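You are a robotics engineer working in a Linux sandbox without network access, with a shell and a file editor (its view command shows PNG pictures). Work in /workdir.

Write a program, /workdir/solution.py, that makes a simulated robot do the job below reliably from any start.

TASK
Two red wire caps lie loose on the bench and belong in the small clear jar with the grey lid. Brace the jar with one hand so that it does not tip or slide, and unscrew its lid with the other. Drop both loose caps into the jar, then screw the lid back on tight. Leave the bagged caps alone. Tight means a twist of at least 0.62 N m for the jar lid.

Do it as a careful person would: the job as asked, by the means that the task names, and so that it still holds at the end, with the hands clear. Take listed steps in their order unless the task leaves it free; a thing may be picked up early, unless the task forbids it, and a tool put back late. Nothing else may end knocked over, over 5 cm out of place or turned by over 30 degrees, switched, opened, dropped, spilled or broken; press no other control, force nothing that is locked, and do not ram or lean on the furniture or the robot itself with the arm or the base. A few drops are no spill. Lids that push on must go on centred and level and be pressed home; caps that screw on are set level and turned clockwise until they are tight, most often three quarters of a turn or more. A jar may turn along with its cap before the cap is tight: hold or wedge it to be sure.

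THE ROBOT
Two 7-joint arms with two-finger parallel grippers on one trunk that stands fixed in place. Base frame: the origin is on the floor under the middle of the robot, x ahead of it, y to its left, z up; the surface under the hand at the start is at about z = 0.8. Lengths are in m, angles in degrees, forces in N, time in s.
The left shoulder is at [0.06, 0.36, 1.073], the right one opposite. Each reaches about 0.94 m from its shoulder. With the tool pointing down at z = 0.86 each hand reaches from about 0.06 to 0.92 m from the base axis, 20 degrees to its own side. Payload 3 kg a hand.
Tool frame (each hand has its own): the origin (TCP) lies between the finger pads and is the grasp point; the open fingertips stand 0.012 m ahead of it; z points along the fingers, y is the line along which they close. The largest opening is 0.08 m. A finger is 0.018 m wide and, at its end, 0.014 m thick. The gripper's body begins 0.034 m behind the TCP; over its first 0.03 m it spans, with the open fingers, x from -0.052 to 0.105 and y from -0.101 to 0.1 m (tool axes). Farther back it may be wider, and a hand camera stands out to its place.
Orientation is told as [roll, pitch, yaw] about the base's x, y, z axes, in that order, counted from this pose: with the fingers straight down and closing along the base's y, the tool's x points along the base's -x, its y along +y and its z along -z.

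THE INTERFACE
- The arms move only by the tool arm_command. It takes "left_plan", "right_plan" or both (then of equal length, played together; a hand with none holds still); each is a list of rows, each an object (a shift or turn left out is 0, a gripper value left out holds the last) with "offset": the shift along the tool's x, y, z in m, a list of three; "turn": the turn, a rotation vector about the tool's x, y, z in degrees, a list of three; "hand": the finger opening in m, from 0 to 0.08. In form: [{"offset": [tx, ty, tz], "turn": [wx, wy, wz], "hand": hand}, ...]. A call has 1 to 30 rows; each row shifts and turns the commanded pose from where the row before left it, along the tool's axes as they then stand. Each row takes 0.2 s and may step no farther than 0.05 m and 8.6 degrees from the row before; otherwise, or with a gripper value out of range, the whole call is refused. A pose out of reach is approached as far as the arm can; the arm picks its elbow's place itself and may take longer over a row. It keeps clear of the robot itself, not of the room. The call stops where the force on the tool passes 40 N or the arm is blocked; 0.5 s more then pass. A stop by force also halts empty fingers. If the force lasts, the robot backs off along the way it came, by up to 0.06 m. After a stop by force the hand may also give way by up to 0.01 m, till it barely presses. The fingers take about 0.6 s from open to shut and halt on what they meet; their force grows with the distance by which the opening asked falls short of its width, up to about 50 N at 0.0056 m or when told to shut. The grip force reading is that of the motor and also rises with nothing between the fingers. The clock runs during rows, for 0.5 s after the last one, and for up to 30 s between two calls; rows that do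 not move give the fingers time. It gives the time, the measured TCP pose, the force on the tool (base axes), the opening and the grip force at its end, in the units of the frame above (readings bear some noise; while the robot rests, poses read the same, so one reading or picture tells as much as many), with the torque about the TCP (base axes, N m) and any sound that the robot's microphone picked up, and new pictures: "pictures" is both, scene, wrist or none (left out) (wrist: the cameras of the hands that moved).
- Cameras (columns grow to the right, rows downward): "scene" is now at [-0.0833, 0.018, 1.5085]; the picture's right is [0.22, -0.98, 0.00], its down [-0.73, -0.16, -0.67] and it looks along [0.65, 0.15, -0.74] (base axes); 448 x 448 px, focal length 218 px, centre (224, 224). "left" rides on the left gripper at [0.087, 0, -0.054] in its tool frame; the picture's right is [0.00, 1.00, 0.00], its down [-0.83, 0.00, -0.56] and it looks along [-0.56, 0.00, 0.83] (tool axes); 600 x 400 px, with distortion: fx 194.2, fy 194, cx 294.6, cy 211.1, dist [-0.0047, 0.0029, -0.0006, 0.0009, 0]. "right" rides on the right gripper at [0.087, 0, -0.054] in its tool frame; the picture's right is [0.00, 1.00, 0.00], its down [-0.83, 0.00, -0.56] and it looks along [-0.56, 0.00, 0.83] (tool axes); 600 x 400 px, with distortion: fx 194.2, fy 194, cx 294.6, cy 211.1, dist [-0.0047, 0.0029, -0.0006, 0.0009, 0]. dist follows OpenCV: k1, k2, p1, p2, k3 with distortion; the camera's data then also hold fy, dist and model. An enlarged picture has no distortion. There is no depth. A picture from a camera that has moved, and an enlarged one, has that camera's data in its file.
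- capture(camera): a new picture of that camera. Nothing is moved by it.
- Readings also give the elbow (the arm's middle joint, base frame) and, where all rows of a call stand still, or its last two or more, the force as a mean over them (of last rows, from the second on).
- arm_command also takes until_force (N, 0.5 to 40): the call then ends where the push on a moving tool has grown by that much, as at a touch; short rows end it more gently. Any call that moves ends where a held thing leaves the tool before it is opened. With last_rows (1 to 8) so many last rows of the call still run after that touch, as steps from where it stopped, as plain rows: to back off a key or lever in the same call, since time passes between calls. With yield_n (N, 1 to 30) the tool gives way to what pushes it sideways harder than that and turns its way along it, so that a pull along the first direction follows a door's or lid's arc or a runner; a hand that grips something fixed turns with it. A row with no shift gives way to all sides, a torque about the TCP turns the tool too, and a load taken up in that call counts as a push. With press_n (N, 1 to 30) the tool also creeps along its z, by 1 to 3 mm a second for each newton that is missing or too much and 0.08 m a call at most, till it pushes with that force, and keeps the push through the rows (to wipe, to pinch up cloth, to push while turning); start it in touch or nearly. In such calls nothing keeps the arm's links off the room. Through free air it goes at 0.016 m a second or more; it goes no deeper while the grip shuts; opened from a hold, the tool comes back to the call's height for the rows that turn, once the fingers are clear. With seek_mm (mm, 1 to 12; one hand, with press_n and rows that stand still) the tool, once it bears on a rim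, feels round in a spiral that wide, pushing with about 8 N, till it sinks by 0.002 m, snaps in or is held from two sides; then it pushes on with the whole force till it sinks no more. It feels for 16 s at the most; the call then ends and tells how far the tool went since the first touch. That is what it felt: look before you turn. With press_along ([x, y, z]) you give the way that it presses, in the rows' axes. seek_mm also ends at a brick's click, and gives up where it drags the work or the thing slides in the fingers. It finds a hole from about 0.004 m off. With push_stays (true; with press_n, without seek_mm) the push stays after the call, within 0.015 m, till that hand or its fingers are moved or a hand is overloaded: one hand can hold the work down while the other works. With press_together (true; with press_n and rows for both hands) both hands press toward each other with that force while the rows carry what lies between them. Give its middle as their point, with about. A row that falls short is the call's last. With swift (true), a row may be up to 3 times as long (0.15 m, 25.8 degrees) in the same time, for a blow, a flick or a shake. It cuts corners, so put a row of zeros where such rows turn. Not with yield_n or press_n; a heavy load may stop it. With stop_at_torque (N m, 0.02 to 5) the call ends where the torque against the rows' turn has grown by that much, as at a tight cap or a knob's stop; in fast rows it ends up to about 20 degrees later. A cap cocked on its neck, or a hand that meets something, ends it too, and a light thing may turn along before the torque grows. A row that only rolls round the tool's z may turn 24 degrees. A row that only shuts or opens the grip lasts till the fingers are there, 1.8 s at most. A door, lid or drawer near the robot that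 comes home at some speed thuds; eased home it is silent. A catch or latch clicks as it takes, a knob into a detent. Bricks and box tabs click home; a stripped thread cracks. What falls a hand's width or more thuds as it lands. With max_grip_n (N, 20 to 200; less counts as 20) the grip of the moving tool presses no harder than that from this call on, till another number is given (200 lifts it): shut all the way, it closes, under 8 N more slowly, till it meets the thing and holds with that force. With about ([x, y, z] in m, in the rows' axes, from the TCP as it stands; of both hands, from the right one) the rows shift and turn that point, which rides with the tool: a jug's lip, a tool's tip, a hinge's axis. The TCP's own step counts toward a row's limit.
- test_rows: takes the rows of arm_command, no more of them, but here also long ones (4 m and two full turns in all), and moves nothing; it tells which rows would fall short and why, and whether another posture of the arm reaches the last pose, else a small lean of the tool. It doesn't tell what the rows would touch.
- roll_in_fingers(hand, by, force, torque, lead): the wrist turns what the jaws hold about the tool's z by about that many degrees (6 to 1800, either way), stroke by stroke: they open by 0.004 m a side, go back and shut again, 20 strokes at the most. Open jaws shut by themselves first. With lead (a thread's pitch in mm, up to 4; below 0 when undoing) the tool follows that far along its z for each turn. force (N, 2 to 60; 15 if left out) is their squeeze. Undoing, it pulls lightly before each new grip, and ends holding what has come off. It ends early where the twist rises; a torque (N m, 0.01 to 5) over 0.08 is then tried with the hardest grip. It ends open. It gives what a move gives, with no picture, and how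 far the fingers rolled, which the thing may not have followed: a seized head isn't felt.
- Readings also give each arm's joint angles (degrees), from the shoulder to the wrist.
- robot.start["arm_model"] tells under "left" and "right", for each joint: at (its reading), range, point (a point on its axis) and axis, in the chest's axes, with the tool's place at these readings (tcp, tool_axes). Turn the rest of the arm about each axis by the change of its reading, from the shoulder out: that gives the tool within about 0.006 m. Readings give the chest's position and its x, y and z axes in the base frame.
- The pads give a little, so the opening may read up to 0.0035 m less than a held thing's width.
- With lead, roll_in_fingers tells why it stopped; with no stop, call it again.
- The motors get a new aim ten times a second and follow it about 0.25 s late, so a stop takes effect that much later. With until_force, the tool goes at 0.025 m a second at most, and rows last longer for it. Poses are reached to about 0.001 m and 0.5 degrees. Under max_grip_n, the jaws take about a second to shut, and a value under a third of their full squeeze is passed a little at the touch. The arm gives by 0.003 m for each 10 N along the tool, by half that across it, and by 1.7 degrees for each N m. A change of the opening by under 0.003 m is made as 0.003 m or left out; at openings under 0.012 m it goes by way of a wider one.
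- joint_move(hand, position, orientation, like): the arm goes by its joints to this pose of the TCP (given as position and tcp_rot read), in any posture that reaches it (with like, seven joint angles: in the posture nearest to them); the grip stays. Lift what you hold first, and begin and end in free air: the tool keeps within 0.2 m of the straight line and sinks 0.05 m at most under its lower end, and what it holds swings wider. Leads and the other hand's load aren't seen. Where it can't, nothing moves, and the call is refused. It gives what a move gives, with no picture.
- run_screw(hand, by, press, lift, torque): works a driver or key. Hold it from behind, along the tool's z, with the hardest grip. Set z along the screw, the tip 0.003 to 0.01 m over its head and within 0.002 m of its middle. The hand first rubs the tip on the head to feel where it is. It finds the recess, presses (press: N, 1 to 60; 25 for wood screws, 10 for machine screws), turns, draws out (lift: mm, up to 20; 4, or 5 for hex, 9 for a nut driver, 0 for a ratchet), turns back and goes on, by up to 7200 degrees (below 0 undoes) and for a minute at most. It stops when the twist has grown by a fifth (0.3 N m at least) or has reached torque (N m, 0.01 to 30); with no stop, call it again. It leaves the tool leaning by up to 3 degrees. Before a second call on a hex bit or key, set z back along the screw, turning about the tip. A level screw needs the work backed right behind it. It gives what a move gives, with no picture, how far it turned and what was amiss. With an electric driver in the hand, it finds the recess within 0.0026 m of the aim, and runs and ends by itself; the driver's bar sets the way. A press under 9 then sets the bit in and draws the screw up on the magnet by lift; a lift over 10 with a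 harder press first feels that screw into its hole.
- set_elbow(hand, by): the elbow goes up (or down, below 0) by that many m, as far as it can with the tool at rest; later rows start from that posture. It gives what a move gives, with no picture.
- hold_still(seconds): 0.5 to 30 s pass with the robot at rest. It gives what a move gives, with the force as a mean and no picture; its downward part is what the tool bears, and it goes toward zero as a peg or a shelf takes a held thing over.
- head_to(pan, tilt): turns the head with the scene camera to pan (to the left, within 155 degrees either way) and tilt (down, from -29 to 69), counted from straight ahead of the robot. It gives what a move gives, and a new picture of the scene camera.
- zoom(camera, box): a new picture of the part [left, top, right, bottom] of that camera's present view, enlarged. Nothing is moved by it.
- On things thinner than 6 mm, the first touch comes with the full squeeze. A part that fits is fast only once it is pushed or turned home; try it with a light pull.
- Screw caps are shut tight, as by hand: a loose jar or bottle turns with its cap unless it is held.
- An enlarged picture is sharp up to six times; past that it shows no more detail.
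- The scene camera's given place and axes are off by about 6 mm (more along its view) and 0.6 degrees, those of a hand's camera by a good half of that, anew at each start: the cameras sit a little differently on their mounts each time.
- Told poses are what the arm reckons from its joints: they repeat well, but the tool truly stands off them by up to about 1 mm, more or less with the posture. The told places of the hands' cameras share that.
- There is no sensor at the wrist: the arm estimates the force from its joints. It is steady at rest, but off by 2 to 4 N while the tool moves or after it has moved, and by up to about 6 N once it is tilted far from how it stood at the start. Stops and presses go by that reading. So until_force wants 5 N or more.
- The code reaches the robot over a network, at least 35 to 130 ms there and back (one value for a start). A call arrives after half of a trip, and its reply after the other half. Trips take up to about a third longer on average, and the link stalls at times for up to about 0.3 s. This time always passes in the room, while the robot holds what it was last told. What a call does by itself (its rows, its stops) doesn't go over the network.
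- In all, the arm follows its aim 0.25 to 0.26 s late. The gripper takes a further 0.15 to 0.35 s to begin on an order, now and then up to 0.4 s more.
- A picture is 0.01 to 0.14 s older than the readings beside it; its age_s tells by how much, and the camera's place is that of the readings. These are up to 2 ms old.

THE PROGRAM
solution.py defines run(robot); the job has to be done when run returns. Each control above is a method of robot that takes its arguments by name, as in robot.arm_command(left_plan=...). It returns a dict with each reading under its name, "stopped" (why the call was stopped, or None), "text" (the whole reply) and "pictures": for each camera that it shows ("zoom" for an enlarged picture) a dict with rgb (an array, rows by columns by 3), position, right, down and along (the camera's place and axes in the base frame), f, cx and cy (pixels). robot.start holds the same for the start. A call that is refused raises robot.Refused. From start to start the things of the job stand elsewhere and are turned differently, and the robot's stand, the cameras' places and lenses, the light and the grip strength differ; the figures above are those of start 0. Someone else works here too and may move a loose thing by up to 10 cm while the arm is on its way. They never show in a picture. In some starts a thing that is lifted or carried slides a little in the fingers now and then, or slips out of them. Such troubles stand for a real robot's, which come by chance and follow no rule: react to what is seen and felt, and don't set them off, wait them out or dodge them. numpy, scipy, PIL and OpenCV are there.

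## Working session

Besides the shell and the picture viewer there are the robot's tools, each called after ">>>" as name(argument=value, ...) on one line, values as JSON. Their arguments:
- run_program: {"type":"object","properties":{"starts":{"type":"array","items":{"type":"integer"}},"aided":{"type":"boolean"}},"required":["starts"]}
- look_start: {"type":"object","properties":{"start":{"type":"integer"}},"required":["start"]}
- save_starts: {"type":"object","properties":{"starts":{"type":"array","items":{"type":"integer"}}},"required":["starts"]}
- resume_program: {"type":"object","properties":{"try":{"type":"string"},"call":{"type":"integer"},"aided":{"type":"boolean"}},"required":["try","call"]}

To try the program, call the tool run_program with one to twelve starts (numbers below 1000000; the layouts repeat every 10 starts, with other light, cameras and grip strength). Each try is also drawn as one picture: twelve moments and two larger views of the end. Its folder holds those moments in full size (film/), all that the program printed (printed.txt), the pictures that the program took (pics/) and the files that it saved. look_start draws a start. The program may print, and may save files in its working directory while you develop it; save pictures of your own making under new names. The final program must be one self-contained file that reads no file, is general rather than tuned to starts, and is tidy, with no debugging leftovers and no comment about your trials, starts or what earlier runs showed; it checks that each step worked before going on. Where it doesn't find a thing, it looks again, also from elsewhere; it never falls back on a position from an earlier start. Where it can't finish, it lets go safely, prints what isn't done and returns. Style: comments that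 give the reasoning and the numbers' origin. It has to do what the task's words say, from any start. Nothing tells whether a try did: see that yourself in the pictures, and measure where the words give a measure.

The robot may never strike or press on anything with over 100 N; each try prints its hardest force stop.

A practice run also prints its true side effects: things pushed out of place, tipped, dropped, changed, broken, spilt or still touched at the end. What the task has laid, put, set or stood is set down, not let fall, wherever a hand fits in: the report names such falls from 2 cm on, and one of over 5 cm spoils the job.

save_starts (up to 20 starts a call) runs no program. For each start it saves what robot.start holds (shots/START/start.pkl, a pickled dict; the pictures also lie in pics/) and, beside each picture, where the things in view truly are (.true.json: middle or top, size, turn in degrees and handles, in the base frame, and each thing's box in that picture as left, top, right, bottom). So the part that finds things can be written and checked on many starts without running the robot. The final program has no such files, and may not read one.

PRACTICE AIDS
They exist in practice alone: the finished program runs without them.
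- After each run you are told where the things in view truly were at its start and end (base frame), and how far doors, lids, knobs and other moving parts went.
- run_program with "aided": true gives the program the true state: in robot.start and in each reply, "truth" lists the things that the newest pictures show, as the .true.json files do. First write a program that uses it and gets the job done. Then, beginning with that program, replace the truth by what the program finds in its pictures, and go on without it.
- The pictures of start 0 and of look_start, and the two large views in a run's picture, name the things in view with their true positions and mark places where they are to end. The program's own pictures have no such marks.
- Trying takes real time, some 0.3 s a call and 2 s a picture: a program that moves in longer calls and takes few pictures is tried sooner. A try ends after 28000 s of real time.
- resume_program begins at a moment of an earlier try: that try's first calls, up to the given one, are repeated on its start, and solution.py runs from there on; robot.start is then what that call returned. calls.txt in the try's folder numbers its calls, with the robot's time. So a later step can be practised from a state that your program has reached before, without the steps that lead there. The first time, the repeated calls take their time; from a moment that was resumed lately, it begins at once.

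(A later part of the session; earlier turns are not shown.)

>>> run_program(starts=[1,3,7,8,9,20,24,26], aided=true)

```text
start 1: the program ran to its end; ended at 254 s after 184 calls; force stops 0; side effects: none; picture: runs/009_start1/film.png
truly, at the start (base frame, m): plastic jar middle [0.763, -0.117, 0.849], turned -156.0 degrees; wire cap middle [0.679, 0.259, 0.811], turned 62.0 degrees; wire cap middle [0.75, 0.31, 0.811], turned 164.0 degrees; jar lid middle [0.763, -0.117, 0.894], turned -156.0 degrees
truly, at the end (base frame, m): plastic jar middle [0.763, -0.117, 0.849], turned -156.0 degrees; wire cap middle [0.757, -0.132, 0.834], turned 101.0 degrees; wire cap middle [0.764, -0.11, 0.836], turned -175.0 degrees; jar lid middle [0.763, -0.117, 0.895], turned -58.0 degrees
END OK

start 3: the program ran to its end; ended at 281 s after 209 calls; force stops 0; side effects: none; picture: runs/009_start3/film.png
truly, at the start (base frame, m): plastic jar middle [0.53, -0.042, 0.849], turned -158.0 degrees; wire cap middle [0.613, 0.215, 0.811], turned -125.0 degrees; wire cap middle [0.659, 0.3, 0.811], turned 80.0 degrees; jar lid middle [0.53, -0.042, 0.894], turned -158.0 degrees; cord hank middle [1.01, 0.273, 1.276], turned 90.0 degrees; cord hank middle [1.013, 0.397, 1.264], turned 90.0 degrees
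truly, at the end (base frame, m): plastic jar middle [0.53, -0.042, 0.849], turned -159.0 degrees; wire cap middle [0.512, -0.045, 0.832], turned -71.0 degrees; wire cap middle [0.545, -0.042, 0.833], turned 141.0 degrees; jar lid middle [0.53, -0.042, 0.895], turned 141.0 degrees
END OK

start 7: the program ran to its end; ended at 245 s after 177 calls; force stops 0; side effects: none; picture: runs/009_start7/film.png
truly, at the start (base frame, m): plastic jar middle [0.76, 0.103, 0.849], turned -157.0 degrees; wire cap middle [0.65, 0.321, 0.811], turned 48.0 degrees; wire cap middle [0.578, 0.175, 0.811], turned -11.0 degrees; jar lid middle [0.76, 0.103, 0.894], turned -157.0 degrees
truly, at the end (base frame, m): plastic jar middle [0.76, 0.103, 0.849], turned -157.0 degrees; wire cap middle [0.768, 0.117, 0.838], turned -84.0 degrees; wire cap middle [0.75, 0.091, 0.833], turned -40.0 degrees; jar lid middle [0.76, 0.103, 0.895], turned -79.0 degrees
END OK

start 8: the program ran to its end; ended at 261 s after 190 calls; force stops 0; side effects: none; picture: runs/009_start8/film.png
truly, at the start (base frame, m): plastic jar middle [0.698, 0.015, 0.849], turned -95.0 degrees; wire cap middle [0.49, 0.134, 0.811], turned -115.0 degrees; wire cap middle [0.654, 0.378, 0.811], turned 61.0 degrees; jar lid middle [0.698, 0.015, 0.894], turned -95.0 degrees
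truly, at the end (base frame, m): plastic jar middle [0.694, 0.013, 0.849], turned -96.0 degrees; wire cap middle [0.704, -0.005, 0.832], turned -140.0 degrees; wire cap middle [0.704, 0.011, 0.834], turned 82.0 degrees; jar lid middle [0.694, 0.013, 0.895], turned -83.0 degrees
END OK

start 9: the program ran to its end; ended at 258 s after 194 calls; force stops 0; side effects: none; picture: runs/009_start9/film.png
truly, at the start (base frame, m): plastic jar middle [0.551, -0.059, 0.849], turned 10.0 degrees; wire cap middle [0.777, 0.163, 0.811], turned -53.0 degrees; wire cap middle [0.563, 0.063, 0.811], turned 58.0 degrees; jar lid middle [0.551, -0.059, 0.894], turned 10.0 degrees
truly, at the end (base frame, m): plastic jar middle [0.551, -0.059, 0.849], turned 10.0 degrees; wire cap middle [0.547, -0.049, 0.835], turned -28.0 degrees; wire cap middle [0.565, -0.048, 0.833], turned 163.0 degrees; jar lid middle [0.551, -0.059, 0.895], turned 20.0 degrees
END OK

start 20: the program ran to its end; ended at 282 s after 192 calls; force stops 0; side effects: none; picture: runs/009_start20/film.png
truly, at the start (base frame, m): plastic jar middle [0.663, -0.162, 0.849], turned 78.0 degrees; wire cap middle [0.544, 0.478, 0.811], turned -49.0 degrees; wire cap middle [0.747, 0.234, 0.811], turned 141.0 degrees; jar lid middle [0.663, -0.162, 0.894], turned 78.0 degrees; cord hank middle [1.004, 0.215, 1.267], turned 90.0 degrees; cord hank middle [1.01, 0.323, 1.276], turned 90.0 degrees; cord hank middle [1.005, 0.105, 1.273], turned 90.0 degrees; cord hank middle [1.013, 0.447, 1.264], turned 90.0 degrees
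truly, at the end (base frame, m): plastic jar middle [0.662, -0.165, 0.849], turned 87.0 degrees; wire cap middle [0.668, -0.15, 0.832], turned 157.0 degrees; wire cap middle [0.647, -0.149, 0.832], turned -91.0 degrees; jar lid middle [0.662, -0.165, 0.895], turned 154.0 degrees
END OK

start 24: the program ran to its end; ended at 239 s after 189 calls; force stops 0; side effects: none; picture: runs/009_start24/film.png
truly, at the start (base frame, m): plastic jar middle [0.465, 0.017, 0.849], turned 93.0 degrees; wire cap middle [0.627, 0.116, 0.811], turned 7.0 degrees; wire cap middle [0.719, 0.089, 0.811], turned 100.0 degrees; jar lid middle [0.465, 0.017, 0.894], turned 93.0 degrees
truly, at the end (base frame, m): plastic jar middle [0.471, 0.019, 0.849], turned 92.0 degrees; wire cap middle [0.478, 0.037, 0.832], turned 119.0 degrees; wire cap middle [0.486, 0.021, 0.835], turned 112.0 degrees; jar lid middle [0.471, 0.019, 0.895], turned 163.0 degrees
END OK

start 26: the program ran to its end; ended at 242 s after 175 calls; force stops 0; side effects: none; picture: runs/009_start26/film.png
truly, at the start (base frame, m): plastic jar middle [0.56, -0.21, 0.849], turned -13.0 degrees; wire cap middle [0.779, 0.171, 0.811], turned 76.0 degrees; wire cap middle [0.793, -0.019, 0.811], turned -47.0 degrees; jar lid middle [0.56, -0.21, 0.894], turned -13.0 degrees
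truly, at the end (base frame, m): plastic jar middle [0.56, -0.21, 0.849], turned -14.0 degrees; wire cap middle [0.567, -0.205, 0.837], turned 52.0 degrees; wire cap middle [0.578, -0.204, 0.832], turned -35.0 degrees; jar lid middle [0.56, -0.21, 0.895], turned 63.0 degrees
END OK
```

```bash
cd /workdir; for d in runs/009_*; do echo == $d; grep -v '^survey\|^released' $d/log.txt | sed 's/stopped in row.*tool got/TOUCH/' | cut -c1-200 | tr '\n' ';' | sed 's/  */ /g' | cut -c1-1300; echo; done
```

```text
== runs/009_start1
Hold(brace='left', yaw=-79.15737470807139, near=38.0, far=30.0);laid TOUCH [ 0.7929 -0.2737 0.8173] 0.0702;again: the cap is not where it was 117.9 {'left': (array([0.6793, 0.2589, 0.8659]), 0.0398), 'right': (array([ 0.4797, -0.3297, 1.1004]), 0.0801)};cap 0.0086 29.0;cap 0.0086 28.0;Hold(brace='left', yaw=-79.15737470807139, near=38.0, far=30.0);lid 0.0707;hover [0.763, -0.117, 0.91] 0 [0.763, -0.117, 0.849];seated TOUCH [0.0003 0.0003 0.0008];seated [0.763, -0.117, 0.898] 0 [0.763, -0.117, 0.849];stroke 68 [ 0. -0.03] None [ 0. -0.0003 0.0002];stroke 136 [0.28 0.22] None [-0.0002 -0.0006 -0.0017];stroke 204 [-0.03 -0.1 ] None [ 0.0002 0. -0.002 ];stroke 220 [0.09 0.01] None [ 0.0004 0. -0.0028]; 226 [0.04 0.07] 0.0689; 232 [0.07 0.12] 0.0689; 238 [-0.04 0.06] 0.0689; 244 [0.09 0.17] 0.0689; 250 [0.3 0.44] 0.0689; 256 [0.61 0.68] 0.0689; 259 [0.68 0.8 ] 0.0689; 262 [0.74 0.95] 0.0689; 265 [0.9 1.14] 0.0689;

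== runs/009_start20
Hold(brace='left', yaw=-75.88031524646183, near=38.0, far=30.0);laid None [ 0.702 -0.3174 0.8169] 0.07;cap 0.0085 25.9;cap 0.0088 20.2;again: the left hand did not get where it should: stopped in row 23 (left hand): the held thing left the tool; the commanded pose is now the measured one 165.3 {'left': (array([0.6167, 0.0792, 0.9184];cap 0.0225 16.1;Hold(brace='left', yaw=-76.0968929926427, near=38.0, far=30.0);lid 0.07;hover [0.662, -0.165, 0.911] 0 [0.662, -0.165, 0.849];seated TOUCH [0.0005 0.0001 0.0006];seated [0.663, -0.165, 0.898] 0 [0.663, -0.165, 0.849];stroke 68 [0.11 0.3 ] None [0.0005 0. 0.0002];stroke 136 [0.27 0.25] None [ 0.0009 -0.0002 -0.0008];stroke 204 [-0.12 0.12] None [ 0.0009 0.0001 -0.0022];stroke 220 [ 0.01 -0.01] None [ 0.0007 -0.0004 -0.0019]; 226 [-0.03 0.01] 0.069; 232 [0.08 0.07] 0.069; 238 [-0.06 0.18] 0.069; 244 [0.08 0.19] 0.069; 250 [0.41 0.34] 0.069; 256 [0.73 0.63] 0.069; 259 [0.83 0.75] 0.069; 262 [0.78 0.85] 0.069; 265 [1.11 0.97] 0.069;

== runs/009_start24
Hold(brace='left', yaw=-95.26869405622715, near=38.0, far=30.0);laid TOUCH [ 0.5194 -0.1342 0.8165] 0.0708;again: the cap is not where it was 111.2 {'left': (array([0.6263, 0.1164, 0.8658]), 0.0398), 'right': (array([ 0.48 , -0.3302, 1.0998]), 0.0801)};cap 0.0088 34.8;cap 0.0088 24.3;Hold(brace='left', yaw=-95.06022344223166, near=38.0, far=30.0);lid 0.0708;hover [0.469, 0.016, 0.912] 0 [0.468, 0.017, 0.849];seated TOUCH [-0.0004 -0.0005 0.0005];seated [0.468, 0.016, 0.898] 1 [0.468, 0.016, 0.849];stroke 68 [0. 0.18] None [ 0.0006 -0.001 -0.0001];stroke 136 [0.08 0.15] None [ 0.0006 -0.0002 -0.0012];stroke 204 [ 0.11 -0.06] None [ 0.0002 -0.0005 -0.002 ];stroke 220 [-0.04 -0.04] None [-0.0003 -0.0008 -0.0023]; 226 [0.1 0.01] 0.0691; 232 [0.05 0.11] 0.0691; 238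 [0.07 0.21] 0.0691; 244 [0.12 0.21] 0.0691; 250 [0.29 0.4 ] 0.0691; 256 [0.55 0.72] 0.0691; 259 [0.84 0.96] 0.0691; 262 [1. 0.77] 0.0691; 265 [1.11 1.02] 0.0691;

== runs/009_start26
Hold(brace='right', yaw=81.72658502161372, near=38.0, far=30.0);laid TOUCH [ 0.583 -0.0517 0.8196] 0.07;cap 0.0088 24.6;cap 0.0088 25.9;Hold(brace='right', yaw=81.72658502161372, near=38.0, far=30.0);lid 0.07;hover [0.559, -0.21, 0.912] 0 [0.56, -0.21, 0.849];seated TOUCH [0.0007 0. 0.0003];seated [0.559, -0.21, 0.898] 0 [0.559, -0.21, 0.849];stroke 68 [-0.1 0.23] None [-0.0001 0.0003 -0.0003];stroke 136 [0.33 0.33] None [ 0. 0.0006 -0.0017];stroke 204 [ 0.09 -0.2 ] None [-0.0002 0.0003 -0.0014];stroke 220 [ 0.13 -0.16] None [ 0. -0.0002 -0.0013]; 226 [0.02 0.01] 0.0704; 232 [-0.03 -0.05] 0.0704; 238 [-0.03 -0.12] 0.0704; 244 [ 0.15 -0.06] 0.0704; 250 [0.25 0.42] 0.0704; 256 [0.6 0.66] 0.0704; 259 [0.74 0.71] 0.0704; 262 [0.7 0.92] 0.0704; 265 [0.9 1.07] 0.0704; 268 [1.04 0.97] 0.0704;

== runs/009_start3
Hold(brace='right', yaw=89.07423327286364, near=38.0, far=30.0);laid None [0.5323 0.118 0.8158] 0.0702;cap 0.0086 24.2;cap 0.009 26.9;Hold(brace='right', yaw=89.07423327286364, near=38.0, far=30.0);lid 0.0702;hover [0.529, -0.041, 0.911] 0 [0.53, -0.042, 0.849];seated TOUCH [0.0003 0.0002 0.0082];seated [0.529, -0.041, 0.905] 0 [0.53, -0.042, 0.849];stroke 68 [-0.05 -0.01] None [-0.0001 0.0014 0.0079];stroke 136 [-0.07 0.09] None [-0.0005 -0.0003 -0.0002];stroke 204 [-0.09 0.05] None [ 0.0001 0.0002 -0.0026];stroke 220 [-0.09 0.12] None [-0.0001 0.0003 -0.0015]; 226 [-0.07 0.1 ] 0.0698; 232 [0.07 0.05] 0.0698; 238 [0.14 0.01] 0.0698; 244 [0.13 0.04] 0.0698; 250 [0.23 0.03] 0.0698; 256 [0.25 0.03] 0.0698; 262 [0.23 0.06] 0.0698; 268 [0.11 0.11] 0.0698; 272 [0.13 0.09] 0.0698; 278 [0.11 0.06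] 0.0698; 284 [0.06 0.04] 0.0698; 290 [0.03 0.06] 0.0698; 296 [0.19 0.06] 0.0698; 302 [0.2 0.01] 0.0698; 308 [0.23 0.03] 0.0698; 314 [ 0.16 -0.04] 0.0698; 320 [0.14 0.15] 0.0698; 326 [0.24 0.19] 0.0698; 332 [0.26 0.18] 0.0698; 338 [0.26 0.19] 0.0698; 344 [ 0.09 -0.03] 0.0698; 350 [ 0.1 -0.11] 0.0698; 356 [ 0.17 -0.11] 0.0698; 362 [ 0.21 -0.05] 0.0698; 368 [ 0.1 -0.09] 0.0698; 374 [ 0.21 -0.06] 0.0698; 380 [ 0.25 -0.01] 0.0698; 386 [0.56 0.27] 0.0698; 389 [0.66 0.46] 0.0698; 392 [0.74 0.58] 0.069

== runs/009_start7
Hold(brace='right', yaw=88.49317558790787, near=38.0, far=30.0);laid TOUCH [0.7642 0.2634 0.8165] 0.0708;cap 0.0087 27.6;cap 0.009 27.4;Hold(brace='right', yaw=88.49317558790787, near=38.0, far=30.0);lid 0.0706;hover [0.759, 0.103, 0.911] 0 [0.76, 0.103, 0.849];seated TOUCH [ 0.0007 -0.0005 0.0001];seated [0.76, 0.103, 0.898] 0 [0.76, 0.103, 0.849];stroke 68 [0. 0.25] None [-0.0001 0.0001 -0.0009];stroke 136 [ 0.06 -0.02] None [ 0. 0.0004 -0.0004];stroke 204 [0.16 0. ] None [ 0.0001 0.0003 -0.002 ];stroke 220 [ 0. -0.02] None [ 0.0001 -0.0001 -0.0011]; 226 [-0.13 -0.09] 0.0704; 232 [ 0.08 -0.06] 0.0702; 238 [0.04 0.01] 0.0704; 244 [0. 0.09] 0.0704; 250 [0.25 0.29] 0.0704; 256 [0.51 0.57] 0.0704; 259 [0.59 0.67] 0.0702; 262 [0.65 0.81] 0.0704; 265 [0.87 0.9 ] 0.0702; 268 [1.13 0.99] 0.0704;

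== runs/009_start8
Hold(brace='right', yaw=85.45389069844238, near=38.0, far=30.0);laid TOUCH [0.7105 0.1744 0.8159] 0.0707;cap 0.0086 27.8;cap 0.0086 24.9;Hold(brace='right', yaw=85.47752268065157, near=38.0, far=30.0);lid 0.0707;hover [0.693, 0.012, 0.91] 0 [0.694, 0.013, 0.849];seated TOUCH [-0.0004 -0.0009 0.0081];seated [0.693, 0.012, 0.905] 1 [0.694, 0.013, 0.849];stroke 68 [0.09 0.17] None [-0.001 0.0006 0.0071];stroke 136 [ 0.01 -0.01] None [ 0.0001 0.0007 -0.0019];stroke 204 [ 0.01 -0.25] None [ 0.0002 0.0005 -0.0027];stroke 220 [0.25 0.19] None [ 0.0006 0.0002 -0.0023]; 226 [0.3 0.18] 0.0707; 232 [0.27 0.26] 0.0707; 238 [0.22 0.31] 0.0707; 244 [0.28 0.35] 0.0707; 250 [0.17 0.11] 0.0707; 256 [0.21 0.16] 0.0707; 262 [0.24 0.1 ] 0.0707; 268 [0.16 0.08] 0.0707; 272 [0.17 0.06] 0.0707; 278 [ 0.1 -0.09] 0.0707; 284 [0.05 0.14] 0.0707; 290 [ 0.11 -0.05] 0.0707; 296 [ 0.21 -0.01] 0.0707; 302 [0.17 0.03] 0.0707; 308 [0.2 0.13] 0.0707; 314 [0.37 0.23] 0.0707; 320 [0.69 0.43] 0.0707; 323 [0.81 0.6 ] 0.0707; 326 [0.95 0.73] 0.0707; 329 [0.91 0.93] 0.0707; 332 [1.21 1.1 ] 0.0707;

== runs/009_start9
Hold(brace='right', yaw=86.50454029751644, near=38.0, far=30.0);laid None [0.713 0.0606 0.8172] 0.0709;cap 0.0086 24.3;cap 0.0086 24.3;Hold(brace='right', yaw=86.50454029751644, near=38.0, far=30.0);lid 0.0709;hover [0.552, -0.06, 0.911] 0 [0.551, -0.059, 0.849];seated TOUCH [ 0. -0.0006 0.0076];seated [0.552, -0.06, 0.905] 0 [0.551, -0.059, 0.849];stroke 68 [0.13 0.05] None [0.0004 0. 0.0061];stroke 136 [0.01 0.13] None [-0.0006 0.0006 -0.0013];stroke 204 [ 0.08 -0.04] None [-0.0002 0.0001 -0.0016];stroke 220 [0.02 0.17] None [ 0. -0.0003 -0.0016]; 226 [-0.05 0.11] 0.0688; 232 [-0.07 0.06] 0.0688; 238 [0.06 0.06] 0.0688; 244 [0.16 0.05] 0.0688; 250 [0.04 0.15] 0.0688; 256 [0. 0.22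] 0.0688; 262 [0.11 0.22] 0.0688; 268 [0.13 0.19] 0.0688; 272 [0.05 0.1 ] 0.0688; 278 [0.06 0.13] 0.0688; 284 [-0.01 0.14] 0.0688; 290 [-0.03 0.2 ] 0.0688; 296 [-0.05 0.19] 0.0688; 302 [-0.07 0.18] 0.0688; 308 [-0.07 0.18] 0.0688; 314 [0.14 0.34] 0.0688; 320 [0.32 0.56] 0.0688; 323 [0.33 0.76] 0.0688; 326 [0.5 0.87] 0.0688; 329 [0.74 1. ] 0.0688; 332 [0.9 1.14] 0.0688;
```

```bash
cd /workdir && ls -la . src dev runs && cat src/a_head.py src/b_view.py
```

```text
.:
total 72
drwxr-xr-x  8 agent agent  4096 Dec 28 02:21 .
drwxr-xr-x 22 root  root   4096 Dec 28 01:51 ..
drwxr-xr-x  2 agent agent  4096 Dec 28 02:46 dev
drwxr-xr-x  2 agent agent  4096 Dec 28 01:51 pics
drwxr-xr-x 22 agent agent  4096 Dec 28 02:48 runs
drwxr-xr-x 22 agent agent  4096 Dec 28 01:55 shots
-rw-r--r--  1 agent agent 37583 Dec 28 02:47 solution.py
drwxr-xr-x  2 agent agent  4096 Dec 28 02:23 src
drwxr-xr-x  3 agent agent  4096 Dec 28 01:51 start0

dev:
total 16780
drwxr-xr-x 2 agent agent    4096 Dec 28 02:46 .
drwxr-xr-x 8 agent agent    4096 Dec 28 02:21 ..
-rw-r--r-- 1 agent agent    1518 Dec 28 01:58 e1.py
-rw-r--r-- 1 agent agent    1770 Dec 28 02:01 e2.py
-rw-r--r-- 1 agent agent    2152 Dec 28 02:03 e3.py
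-rw-r--r-- 1 agent agent    1137 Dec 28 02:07 e4.py
-rw-r--r-- 1 agent agent    1582 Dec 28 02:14 e5.py
-rw-r--r-- 1 agent agent  976451 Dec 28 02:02 front.png
-rw-r--r-- 1 agent agent    2066 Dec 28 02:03 geom.py
-rw-r--r-- 1 agent agent     763 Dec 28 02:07 h.py
-rw-r--r-- 1 agent agent    4226 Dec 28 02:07 lib.py
-rw-r--r-- 1 agent agent 3081745 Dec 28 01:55 m_left.png
-rw-r--r-- 1 agent agent 3141355 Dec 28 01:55 m_right.png
-rw-r--r-- 1 agent agent 2906868 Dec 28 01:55 m_scene.png
-rw-r--r-- 1 agent agent     528 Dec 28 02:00 mont.py
-rw-r--r-- 1 agent agent     488 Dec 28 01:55 montage.py
-rw-r--r-- 1 agent agent 4050654 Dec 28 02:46 o.png
-rw-r--r-- 1 agent agent 1965016 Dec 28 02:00 o2.png
-rw-r--r-- 1 agent agent     617 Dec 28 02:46 showrec.py
-rw-r--r-- 1 agent agent  977710 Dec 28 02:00 side.png
-rw-r--r-- 1 agent agent     761 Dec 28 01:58 t1.py
-rw-r--r-- 1 agent agent     759 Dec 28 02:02 t2.py
-rw-r--r-- 1 agent agent     939 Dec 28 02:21 t3.py
-rw-r--r-- 1 agent agent    2104 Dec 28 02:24 truth_hooks.py

runs:
total 88
drwxr-xr-x 22 agent agent 4096 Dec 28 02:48 .
drwxr-xr-x  8 agent agent 4096 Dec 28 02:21 ..
drwxr-xr-x  4 agent agent 4096 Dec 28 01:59 002_start0
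drwxr-xr-x  4 agent agent 4096 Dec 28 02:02 003_start0
drwxr-xr-x  4 agent agent 4096 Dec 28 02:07 004_start0
drwxr-xr-x  4 agent agent 4096 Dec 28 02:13 005_start0
drwxr-xr-x  4 agent agent 4096 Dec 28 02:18 006_start0
drwxr-xr-x  4 agent agent 4096 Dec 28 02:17 006_start10
drwxr-xr-x  4 agent agent 4096 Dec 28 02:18 006_start20
drwxr-xr-x  4 agent agent 4096 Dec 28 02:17 006_start30
drwxr-xr-x  4 agent agent 4096 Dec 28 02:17 006_start40
drwxr-xr-x  4 agent agent 4096 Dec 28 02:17 006_start50
drwxr-xr-x  4 agent agent 4096 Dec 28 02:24 007_start0
drwxr-xr-x  4 agent agent 4096 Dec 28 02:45 008_start0
drwxr-xr-x  4 agent agent 4096 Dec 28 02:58 009_start1
drwxr-xr-x  4 agent agent 4096 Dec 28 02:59 009_start20
drwxr-xr-x  4 agent agent 4096 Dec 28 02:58 009_start24
drwxr-xr-x  4 agent agent 4096 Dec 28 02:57 009_start26
drwxr-xr-x  4 agent agent 4096 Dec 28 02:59 009_start3
drwxr-xr-x  4 agent agent 4096 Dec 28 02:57 009_start7
drwxr-xr-x  4 agent agent 4096 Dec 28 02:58 009_start8
drwxr-xr-x  4 agent agent 4096 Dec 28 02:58 009_start9

src:
total 52
drwxr-xr-x 2 agent agent  4096 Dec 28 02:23 .
drwxr-xr-x 8 agent agent  4096 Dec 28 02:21 ..
-rw-r--r-- 1 agent agent 10207 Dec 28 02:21 a_head.py
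-rw-r--r-- 1 agent agent  2572 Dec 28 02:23 b_view.py
-rw-r--r-- 1 agent agent  4869 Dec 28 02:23 c_plan.py
-rw-r--r-- 1 agent agent 17831 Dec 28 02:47 d_job.py
"""Put two loose wire caps into the clear jar and screw its lid back on.

One hand grips the jar from the side while the other unscrews the lid from
above, in short strokes, and lays it on the bench. The caps are then carried
into the jar one by one, the jar is braced again, and the lid is set on and
turned tight. Everything is found with the hand cameras, which first measure
their own mounting error against the grain of the bench.

Lengths are in m, angles in degrees. A pose is (position, rotation matrix) of
the TCP in the base frame. "Heading" is a direction in the bench's plane,
counted from the base's x towards its y.
"""
import warnings
from collections import namedtuple

import cv2
import numpy as np
from scipy.optimize import least_squares
from scipy.spatial.transform import Rotation

HANDS = ("left", "right")
SIDE = {"left": 1, "right": -1}
OTHER = {"left": "right", "right": "left"}
UP = np.array([0.0, 0.0, 1.0])

# The bench and the things on it, as measured; heights are over the floor.
BENCH = 0.800
WORK_X = (0.38, 1.00)        # between the front rail and the row of pumps
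WORK_Y = (-0.45, 0.65)       # the bagged caps lie further to the right
JAR_R = 0.036                # jar and lid are equally wide
LID_H = 0.014
RIM = BENCH + 0.098          # the open jar's mouth
LID_TOP = BENCH + 0.1015     # the lid's top when it is screwed home
CAP_R, CAP_H = 0.0055, 0.022

# How the hands hold the jar. The bracing hand lies almost level, camera up,
# 9 mm over the bench with its lowest part. Its camera then stands beside the
# lid, so the lid hand leans away from it and keeps within 38 degrees of
# facing it, which leaves over 10 mm between the two hands.
BRACE_Z = BENCH + 0.058
BRACE_TILT = 3.0
BRACE_SHORT = 0.006          # TCP short of the axis: the palm is 0.034 behind it
LID_LEAN = 25.0
LID_GRIP = 0.003             # TCP over the lid's top: the tips end above its skirt
SWING = 38.0
OPEN = 0.08

TRAVEL_Z = BENCH + 0.23      # clear of the jar even if a joint move sinks 0.05
CORDS_X = 0.88               # cords hang over the bench behind this


class Trouble(Exception):
    """A step failed in a way that trying again will not mend."""


    """Things are not as planned; the hands are free, so look and plan anew."""


# ---------------------------------------------------------------- geometry

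def heading(angle):
    return np.array([np.cos(np.radians(angle)), np.sin(np.radians(angle)), 0.0])


def bearing(start, end):
    return float(np.degrees(np.arctan2(end[1] - start[1], end[0] - start[0])))


def at_height(place, z):
    return np.array([place[0], place[1], z], float)


def apart(a, b):
    """Distance in the bench's plane."""
    return float(np.hypot(a[0] - b[0], a[1] - b[1]))


def spin(axis, angle):
    """Rotation by angle about a unit axis (Rodrigues' formula)."""
    x, y, z = axis
    cross = np.array([[0, -z, y], [z, 0, -x], [-y, x, 0]])
    angle = np.radians(angle)
    return np.eye(3) + np.sin(angle) * cross + (1 - np.cos(angle)) * cross @ cross


def turn_vector(rotation):
    return Rotation.from_matrix(rotation).as_rotvec()


FINGERS_DOWN = np.diag([-1.0, 1.0, -1.0])


def from_above(yaw, lean=0.0):
    """Fingers down and leaning towards the heading yaw, the camera behind them."""
    return spin(UP, yaw) @ spin((0, 1, 0), -lean) @ FINGERS_DOWN


def from_side(yaw):
    """Fingers almost level along the heading yaw, the camera on top."""
    return from_above(yaw + 180, BRACE_TILT - 90)


def between(start, end, share):
    """The pose part of the way along the straight line between two poses."""
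    turn = Rotation.from_rotvec(share * turn_vector(start[1].T @ end[1]))
    return start[0] + share * (end[0] - start[0]), start[1] @ turn.as_matrix()


def steps_between(start, end, shift, turn):
    angle = np.degrees(np.linalg.norm(turn_vector(start[1].T @ end[1])))
    return int(np.ceil(max(np.linalg.norm(end[0] - start[0]) / shift, angle / turn, 1)))


def block(corners, y_from, y_to):
    """Points 8 mm apart in a prism over four (x, z) corners, given in two pairs."""
    a, b, c, d = np.array(corners, float)
    sizes = (max(np.linalg.norm(b - a), np.linalg.norm(d - c)), np.linalg.norm(c - a), abs(y_to - y_from))
    s, t, w = (g.ravel() for g in np.meshgrid(*(np.linspace(0, 1, int(n / 0.008) + 2) for n in sizes)))
    shell = (s % 1 == 0) | (t % 1 == 0) | (w % 1 == 0)
    s, t, w = s[shell, None], t[shell, None], w[shell]
    xz = (1 - t) * ((1 - s) * a + s * b) + t * ((1 - s) * c + s * d)
    return np.column_stack([xz[:, 0], y_from + w * (y_to - y_from), xz[:, 1]])


# The hand in its tool frame, measured in pictures of it: the tapered body, the
# box on its back, the camera, and the last link with its handle.
HAND_SHELL = np.vstack([
    block([(-0.019, -0.035), (0.019, -0.035), (-0.030, -0.100), (0.030, -0.100)], -0.102, 0.102),
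    block([(-0.052, -0.048), (-0.028, -0.048), (-0.052, -0.088), (-0.028, -0.088)], -0.018, 0.018),
    block([(0.091, -0.036), (0.105, -0.058), (0.069, -0.050), (0.083, -0.072)], -0.013, 0.013),
    block([(-0.046, -0.110), (0.046, -0.110), (-0.046, -0.250), (0.046, -0.250)], -0.035, 0.035),
    block([(-0.034, -0.110), (0.034, -0.110), (-0.034, -0.150), (0.034, -0.150)], -0.085, 0.085),
])

Post = namedtuple("Post", "place radius top")    # an obstacle, as an upright cylinder


def hand_points(pose, opening):
    fingers = [block([(-0.009, front), (0.009, front), (-0.009, back), (0.009, back)],
                     side * opening / 2, side * (opening / 2 + thick))
               for side in (1, -1) for front, back, thick in ((0.012, -0.008, 0.014), (-0.014, -0.035, 0.027))]
    return np.vstack([HAND_SHELL, *fingers]) @ pose[1].T + pose[0]


def room(points, posts):
    """The least distance from the points to any of the obstacles."""
    gaps = [np.maximum(np.hypot(*(points[:, :2] - post.place[:2]).T) - post.radius,
                       points[:, 2] - post.top).min() for post in posts]
    return min(gaps, default=1.0)


# -------------------------------------------------------------- kinematics

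class Arm:
    """One arm's kinematics, to tell beforehand which poses it can work in."""

    # Rough postures from which the solver starts: fingers down, and level.
    DOWN = (0, 0, 0, 115, 0, 60, 0)
    LEVEL = (5, 45, 28, 105, 120, 55, 15)

    def __init__(self, start, hand):
        model = start["arm_model"][hand]
        chest, axes = np.array(start["chest position"]), np.array(start["chest axes"]).T
        self.zero = np.array(model["at"])
        self.points = np.array(model["point"]) @ axes.T + chest
        self.axes = np.array(model["axis"]) @ axes.T
        self.axes /= np.linalg.norm(self.axes, axis=1, keepdims=True)
        self.tool = axes @ model["tcp"] + chest, axes @ np.array(model["tool_axes"]).T
        self.shoulder = self.points[0]
        self.low, self.high = np.array(model["range"]).T + [[8], [-8]]
        self.low[3] = 42        # the elbow is straight at 27, and weak near that

    def forward(self, joints):
        """The tool's pose, and a point on each joint's axis with that axis."""
        turn, shift, points, axes = np.eye(3), np.zeros(3), [], []
        for point, axis, angle in zip(self.points, self.axes, joints - self.zero):
            points.append(turn @ point + shift)
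            axes.append(turn @ axis)
            turn = turn @ spin(axis, angle)
            shift = points[-1] - turn @ point
        return (turn @ self.tool[0] + shift, turn @ self.tool[1]), np.array(points), np.array(axes)

    def solve(self, pose, joints, settle=0):
        """Joint angles for a pose, near the given ones, or None.

        For the first `settle` rounds the spare freedom is used to draw the
        joints away from their limits.
        """
        joints = np.array(joints, float)
        middle, half = (self.low + self.high) / 2, (self.high - self.low) / 2
        for count in range(settle + 25):
            (position, rotation), points, axes = self.forward(joints)
            error = np.r_[pose[0] - position, 0.3 * turn_vector(pose[1] @ rotation.T)]
            if count >= settle and np.linalg.norm(error) < 5e-4:
                return joints
            jacobian = np.vstack([np.cross(axes, position - points).T, 0.3 * axes.T])
            inverse = jacobian.T @ np.linalg.inv(jacobian @ jacobian.T + 2e-4 * np.eye(6))
            step = inverse @ error
            if count < settle:
                step -= (np.eye(7) - inverse @ jacobian) @ (0.1 * ((joints - middle) / half) ** 5)
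            step *= min(1.0, 0.3 / max(np.abs(step).max(), 1e-9))
            joints = np.clip(joints + np.degrees(step), self.low, self.high)
        return None

    def posture(self, pose):
        """A comfortable posture for a pose, whatever the arm does now, or None."""
        if pose[1][2, 2] > -0.3:
            return self.solve(pose, self.LEVEL, settle=20)
        side = np.sign(self.shoulder[1])
        outward = bearing(self.shoulder, pose[0])
        roll = side * (bearing((0, 0), -pose[1][:, 0]) - outward)
        roll = (roll - self.low[6] + 24) % 360 + self.low[6] - 24
        return self.solve(pose, self.DOWN + np.array([-side * outward, 0, 0, 0, 0, 0, roll]), settle=12)

    def follow(self, joints, poses):
        """The postures at poses that are reached in turn along straight lines, or None."""
        postures = []
        for pose in poses:
            if joints is None:
                return None
            start = self.forward(joints)[0]
            count = steps_between(start, pose, 0.08, 25)
            for index in range(count):
                joints = self.solve(between(start, pose, (index + 1) / count), joints)
                if joints is None:
                    return None
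            postures.append(joints)
        return postures

    def spine(self, joints):
        """Points along the middle of the upper arm, forearm and wrist."""
        (position, rotation), points, _ = self.forward(joints)
        knots = [points[1], points[3], points[4], position - 0.207 * rotation[:, 2], position - 0.15 * rotation[:, 2]]
        return np.vstack([np.linspace(a, b, 8) for a, b in zip(knots, knots[1:])])


# ------------------------------------------------------------------ seeing

class View:
    """A picture with its camera's place, corrected by the error of its mount.

    That error is a shift and a rotation vector, both in the camera's axes.
    """

    def __init__(self, picture, mount=np.zeros(6)):
        self.rgb = np.asarray(picture["rgb"], np.float32)
        self.told = (np.array(picture["position"], float), Rotation.from_matrix(
            np.column_stack([picture["right"], picture["down"], picture["along"]])).as_matrix())
        self.lens = np.array([[picture["f"], 0, picture["cx"]],
                              [0, picture.get("fy", picture["f"]), picture["cy"]], [0, 0, 1]], float)
        self.dist = np.array(picture.get("dist", np.zeros(5)), float)
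        self.mount(mount)

    def mount(self, error):
        self.position = self.told[0] + self.told[1] @ error[:3]
        self.axes = self.told[1] @ Rotation.from_rotvec(error[3:]).as_matrix()

    def pixels(self, points):
        """Where points appear; those behind the camera fall far outside."""
        local = (np.asarray(points) - self.position) @ self.axes
        x, y = (np.clip(local[..., k] / np.maximum(local[..., 2], 1e-6), -2.5, 2.5) for k in (0, 1))
        k1, k2, p1, p2, k3 = self.dist
        rr = x * x + y * y
        scale = 1 + rr * (k1 + rr * (k2 + rr * k3))
        u = x * scale + 2 * p1 * x * y + p2 * (rr + 2 * x * x)
        v = y * scale + 2 * p2 * x * y + p1 * (rr + 2 * y * y)
        return np.stack([u * self.lens[0, 0] + self.lens[0, 2], v * self.lens[1, 1] + self.lens[1, 2]], -1)

    def points(self, pixels, z):
        """The points at height z that appear at these pixels."""
        flat = cv2.undistortPoints(np.array(pixels, float).reshape(-1, 1, 2), self.lens, self.dist)[:, 0]
        rays = np.column_stack([flat, np.ones(len(flat))]) @ self.axes.T
        return self.position + rays * ((z - self.position[2]) / np.minimum(rays[:, 2], -1e-3))[:, None]

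    def sample(self, image, points):
        """An image of this view, read at a two-dimensional array of points."""
        return cv2.remap(image, self.pixels(points).astype(np.float32), None, cv2.INTER_LINEAR,
                         borderMode=cv2.BORDER_CONSTANT)


def grid(centre, z, reach, cell):
    """Level points round a centre; rows run along x and columns along y."""
    span = np.arange(-round(reach / cell), round(reach / cell) + 1) * cell
    x, y = np.meshgrid(centre[0] + span, centre[1] + span, indexing="ij")
    return np.stack([x, y, np.full_like(x, z)], -1)
```

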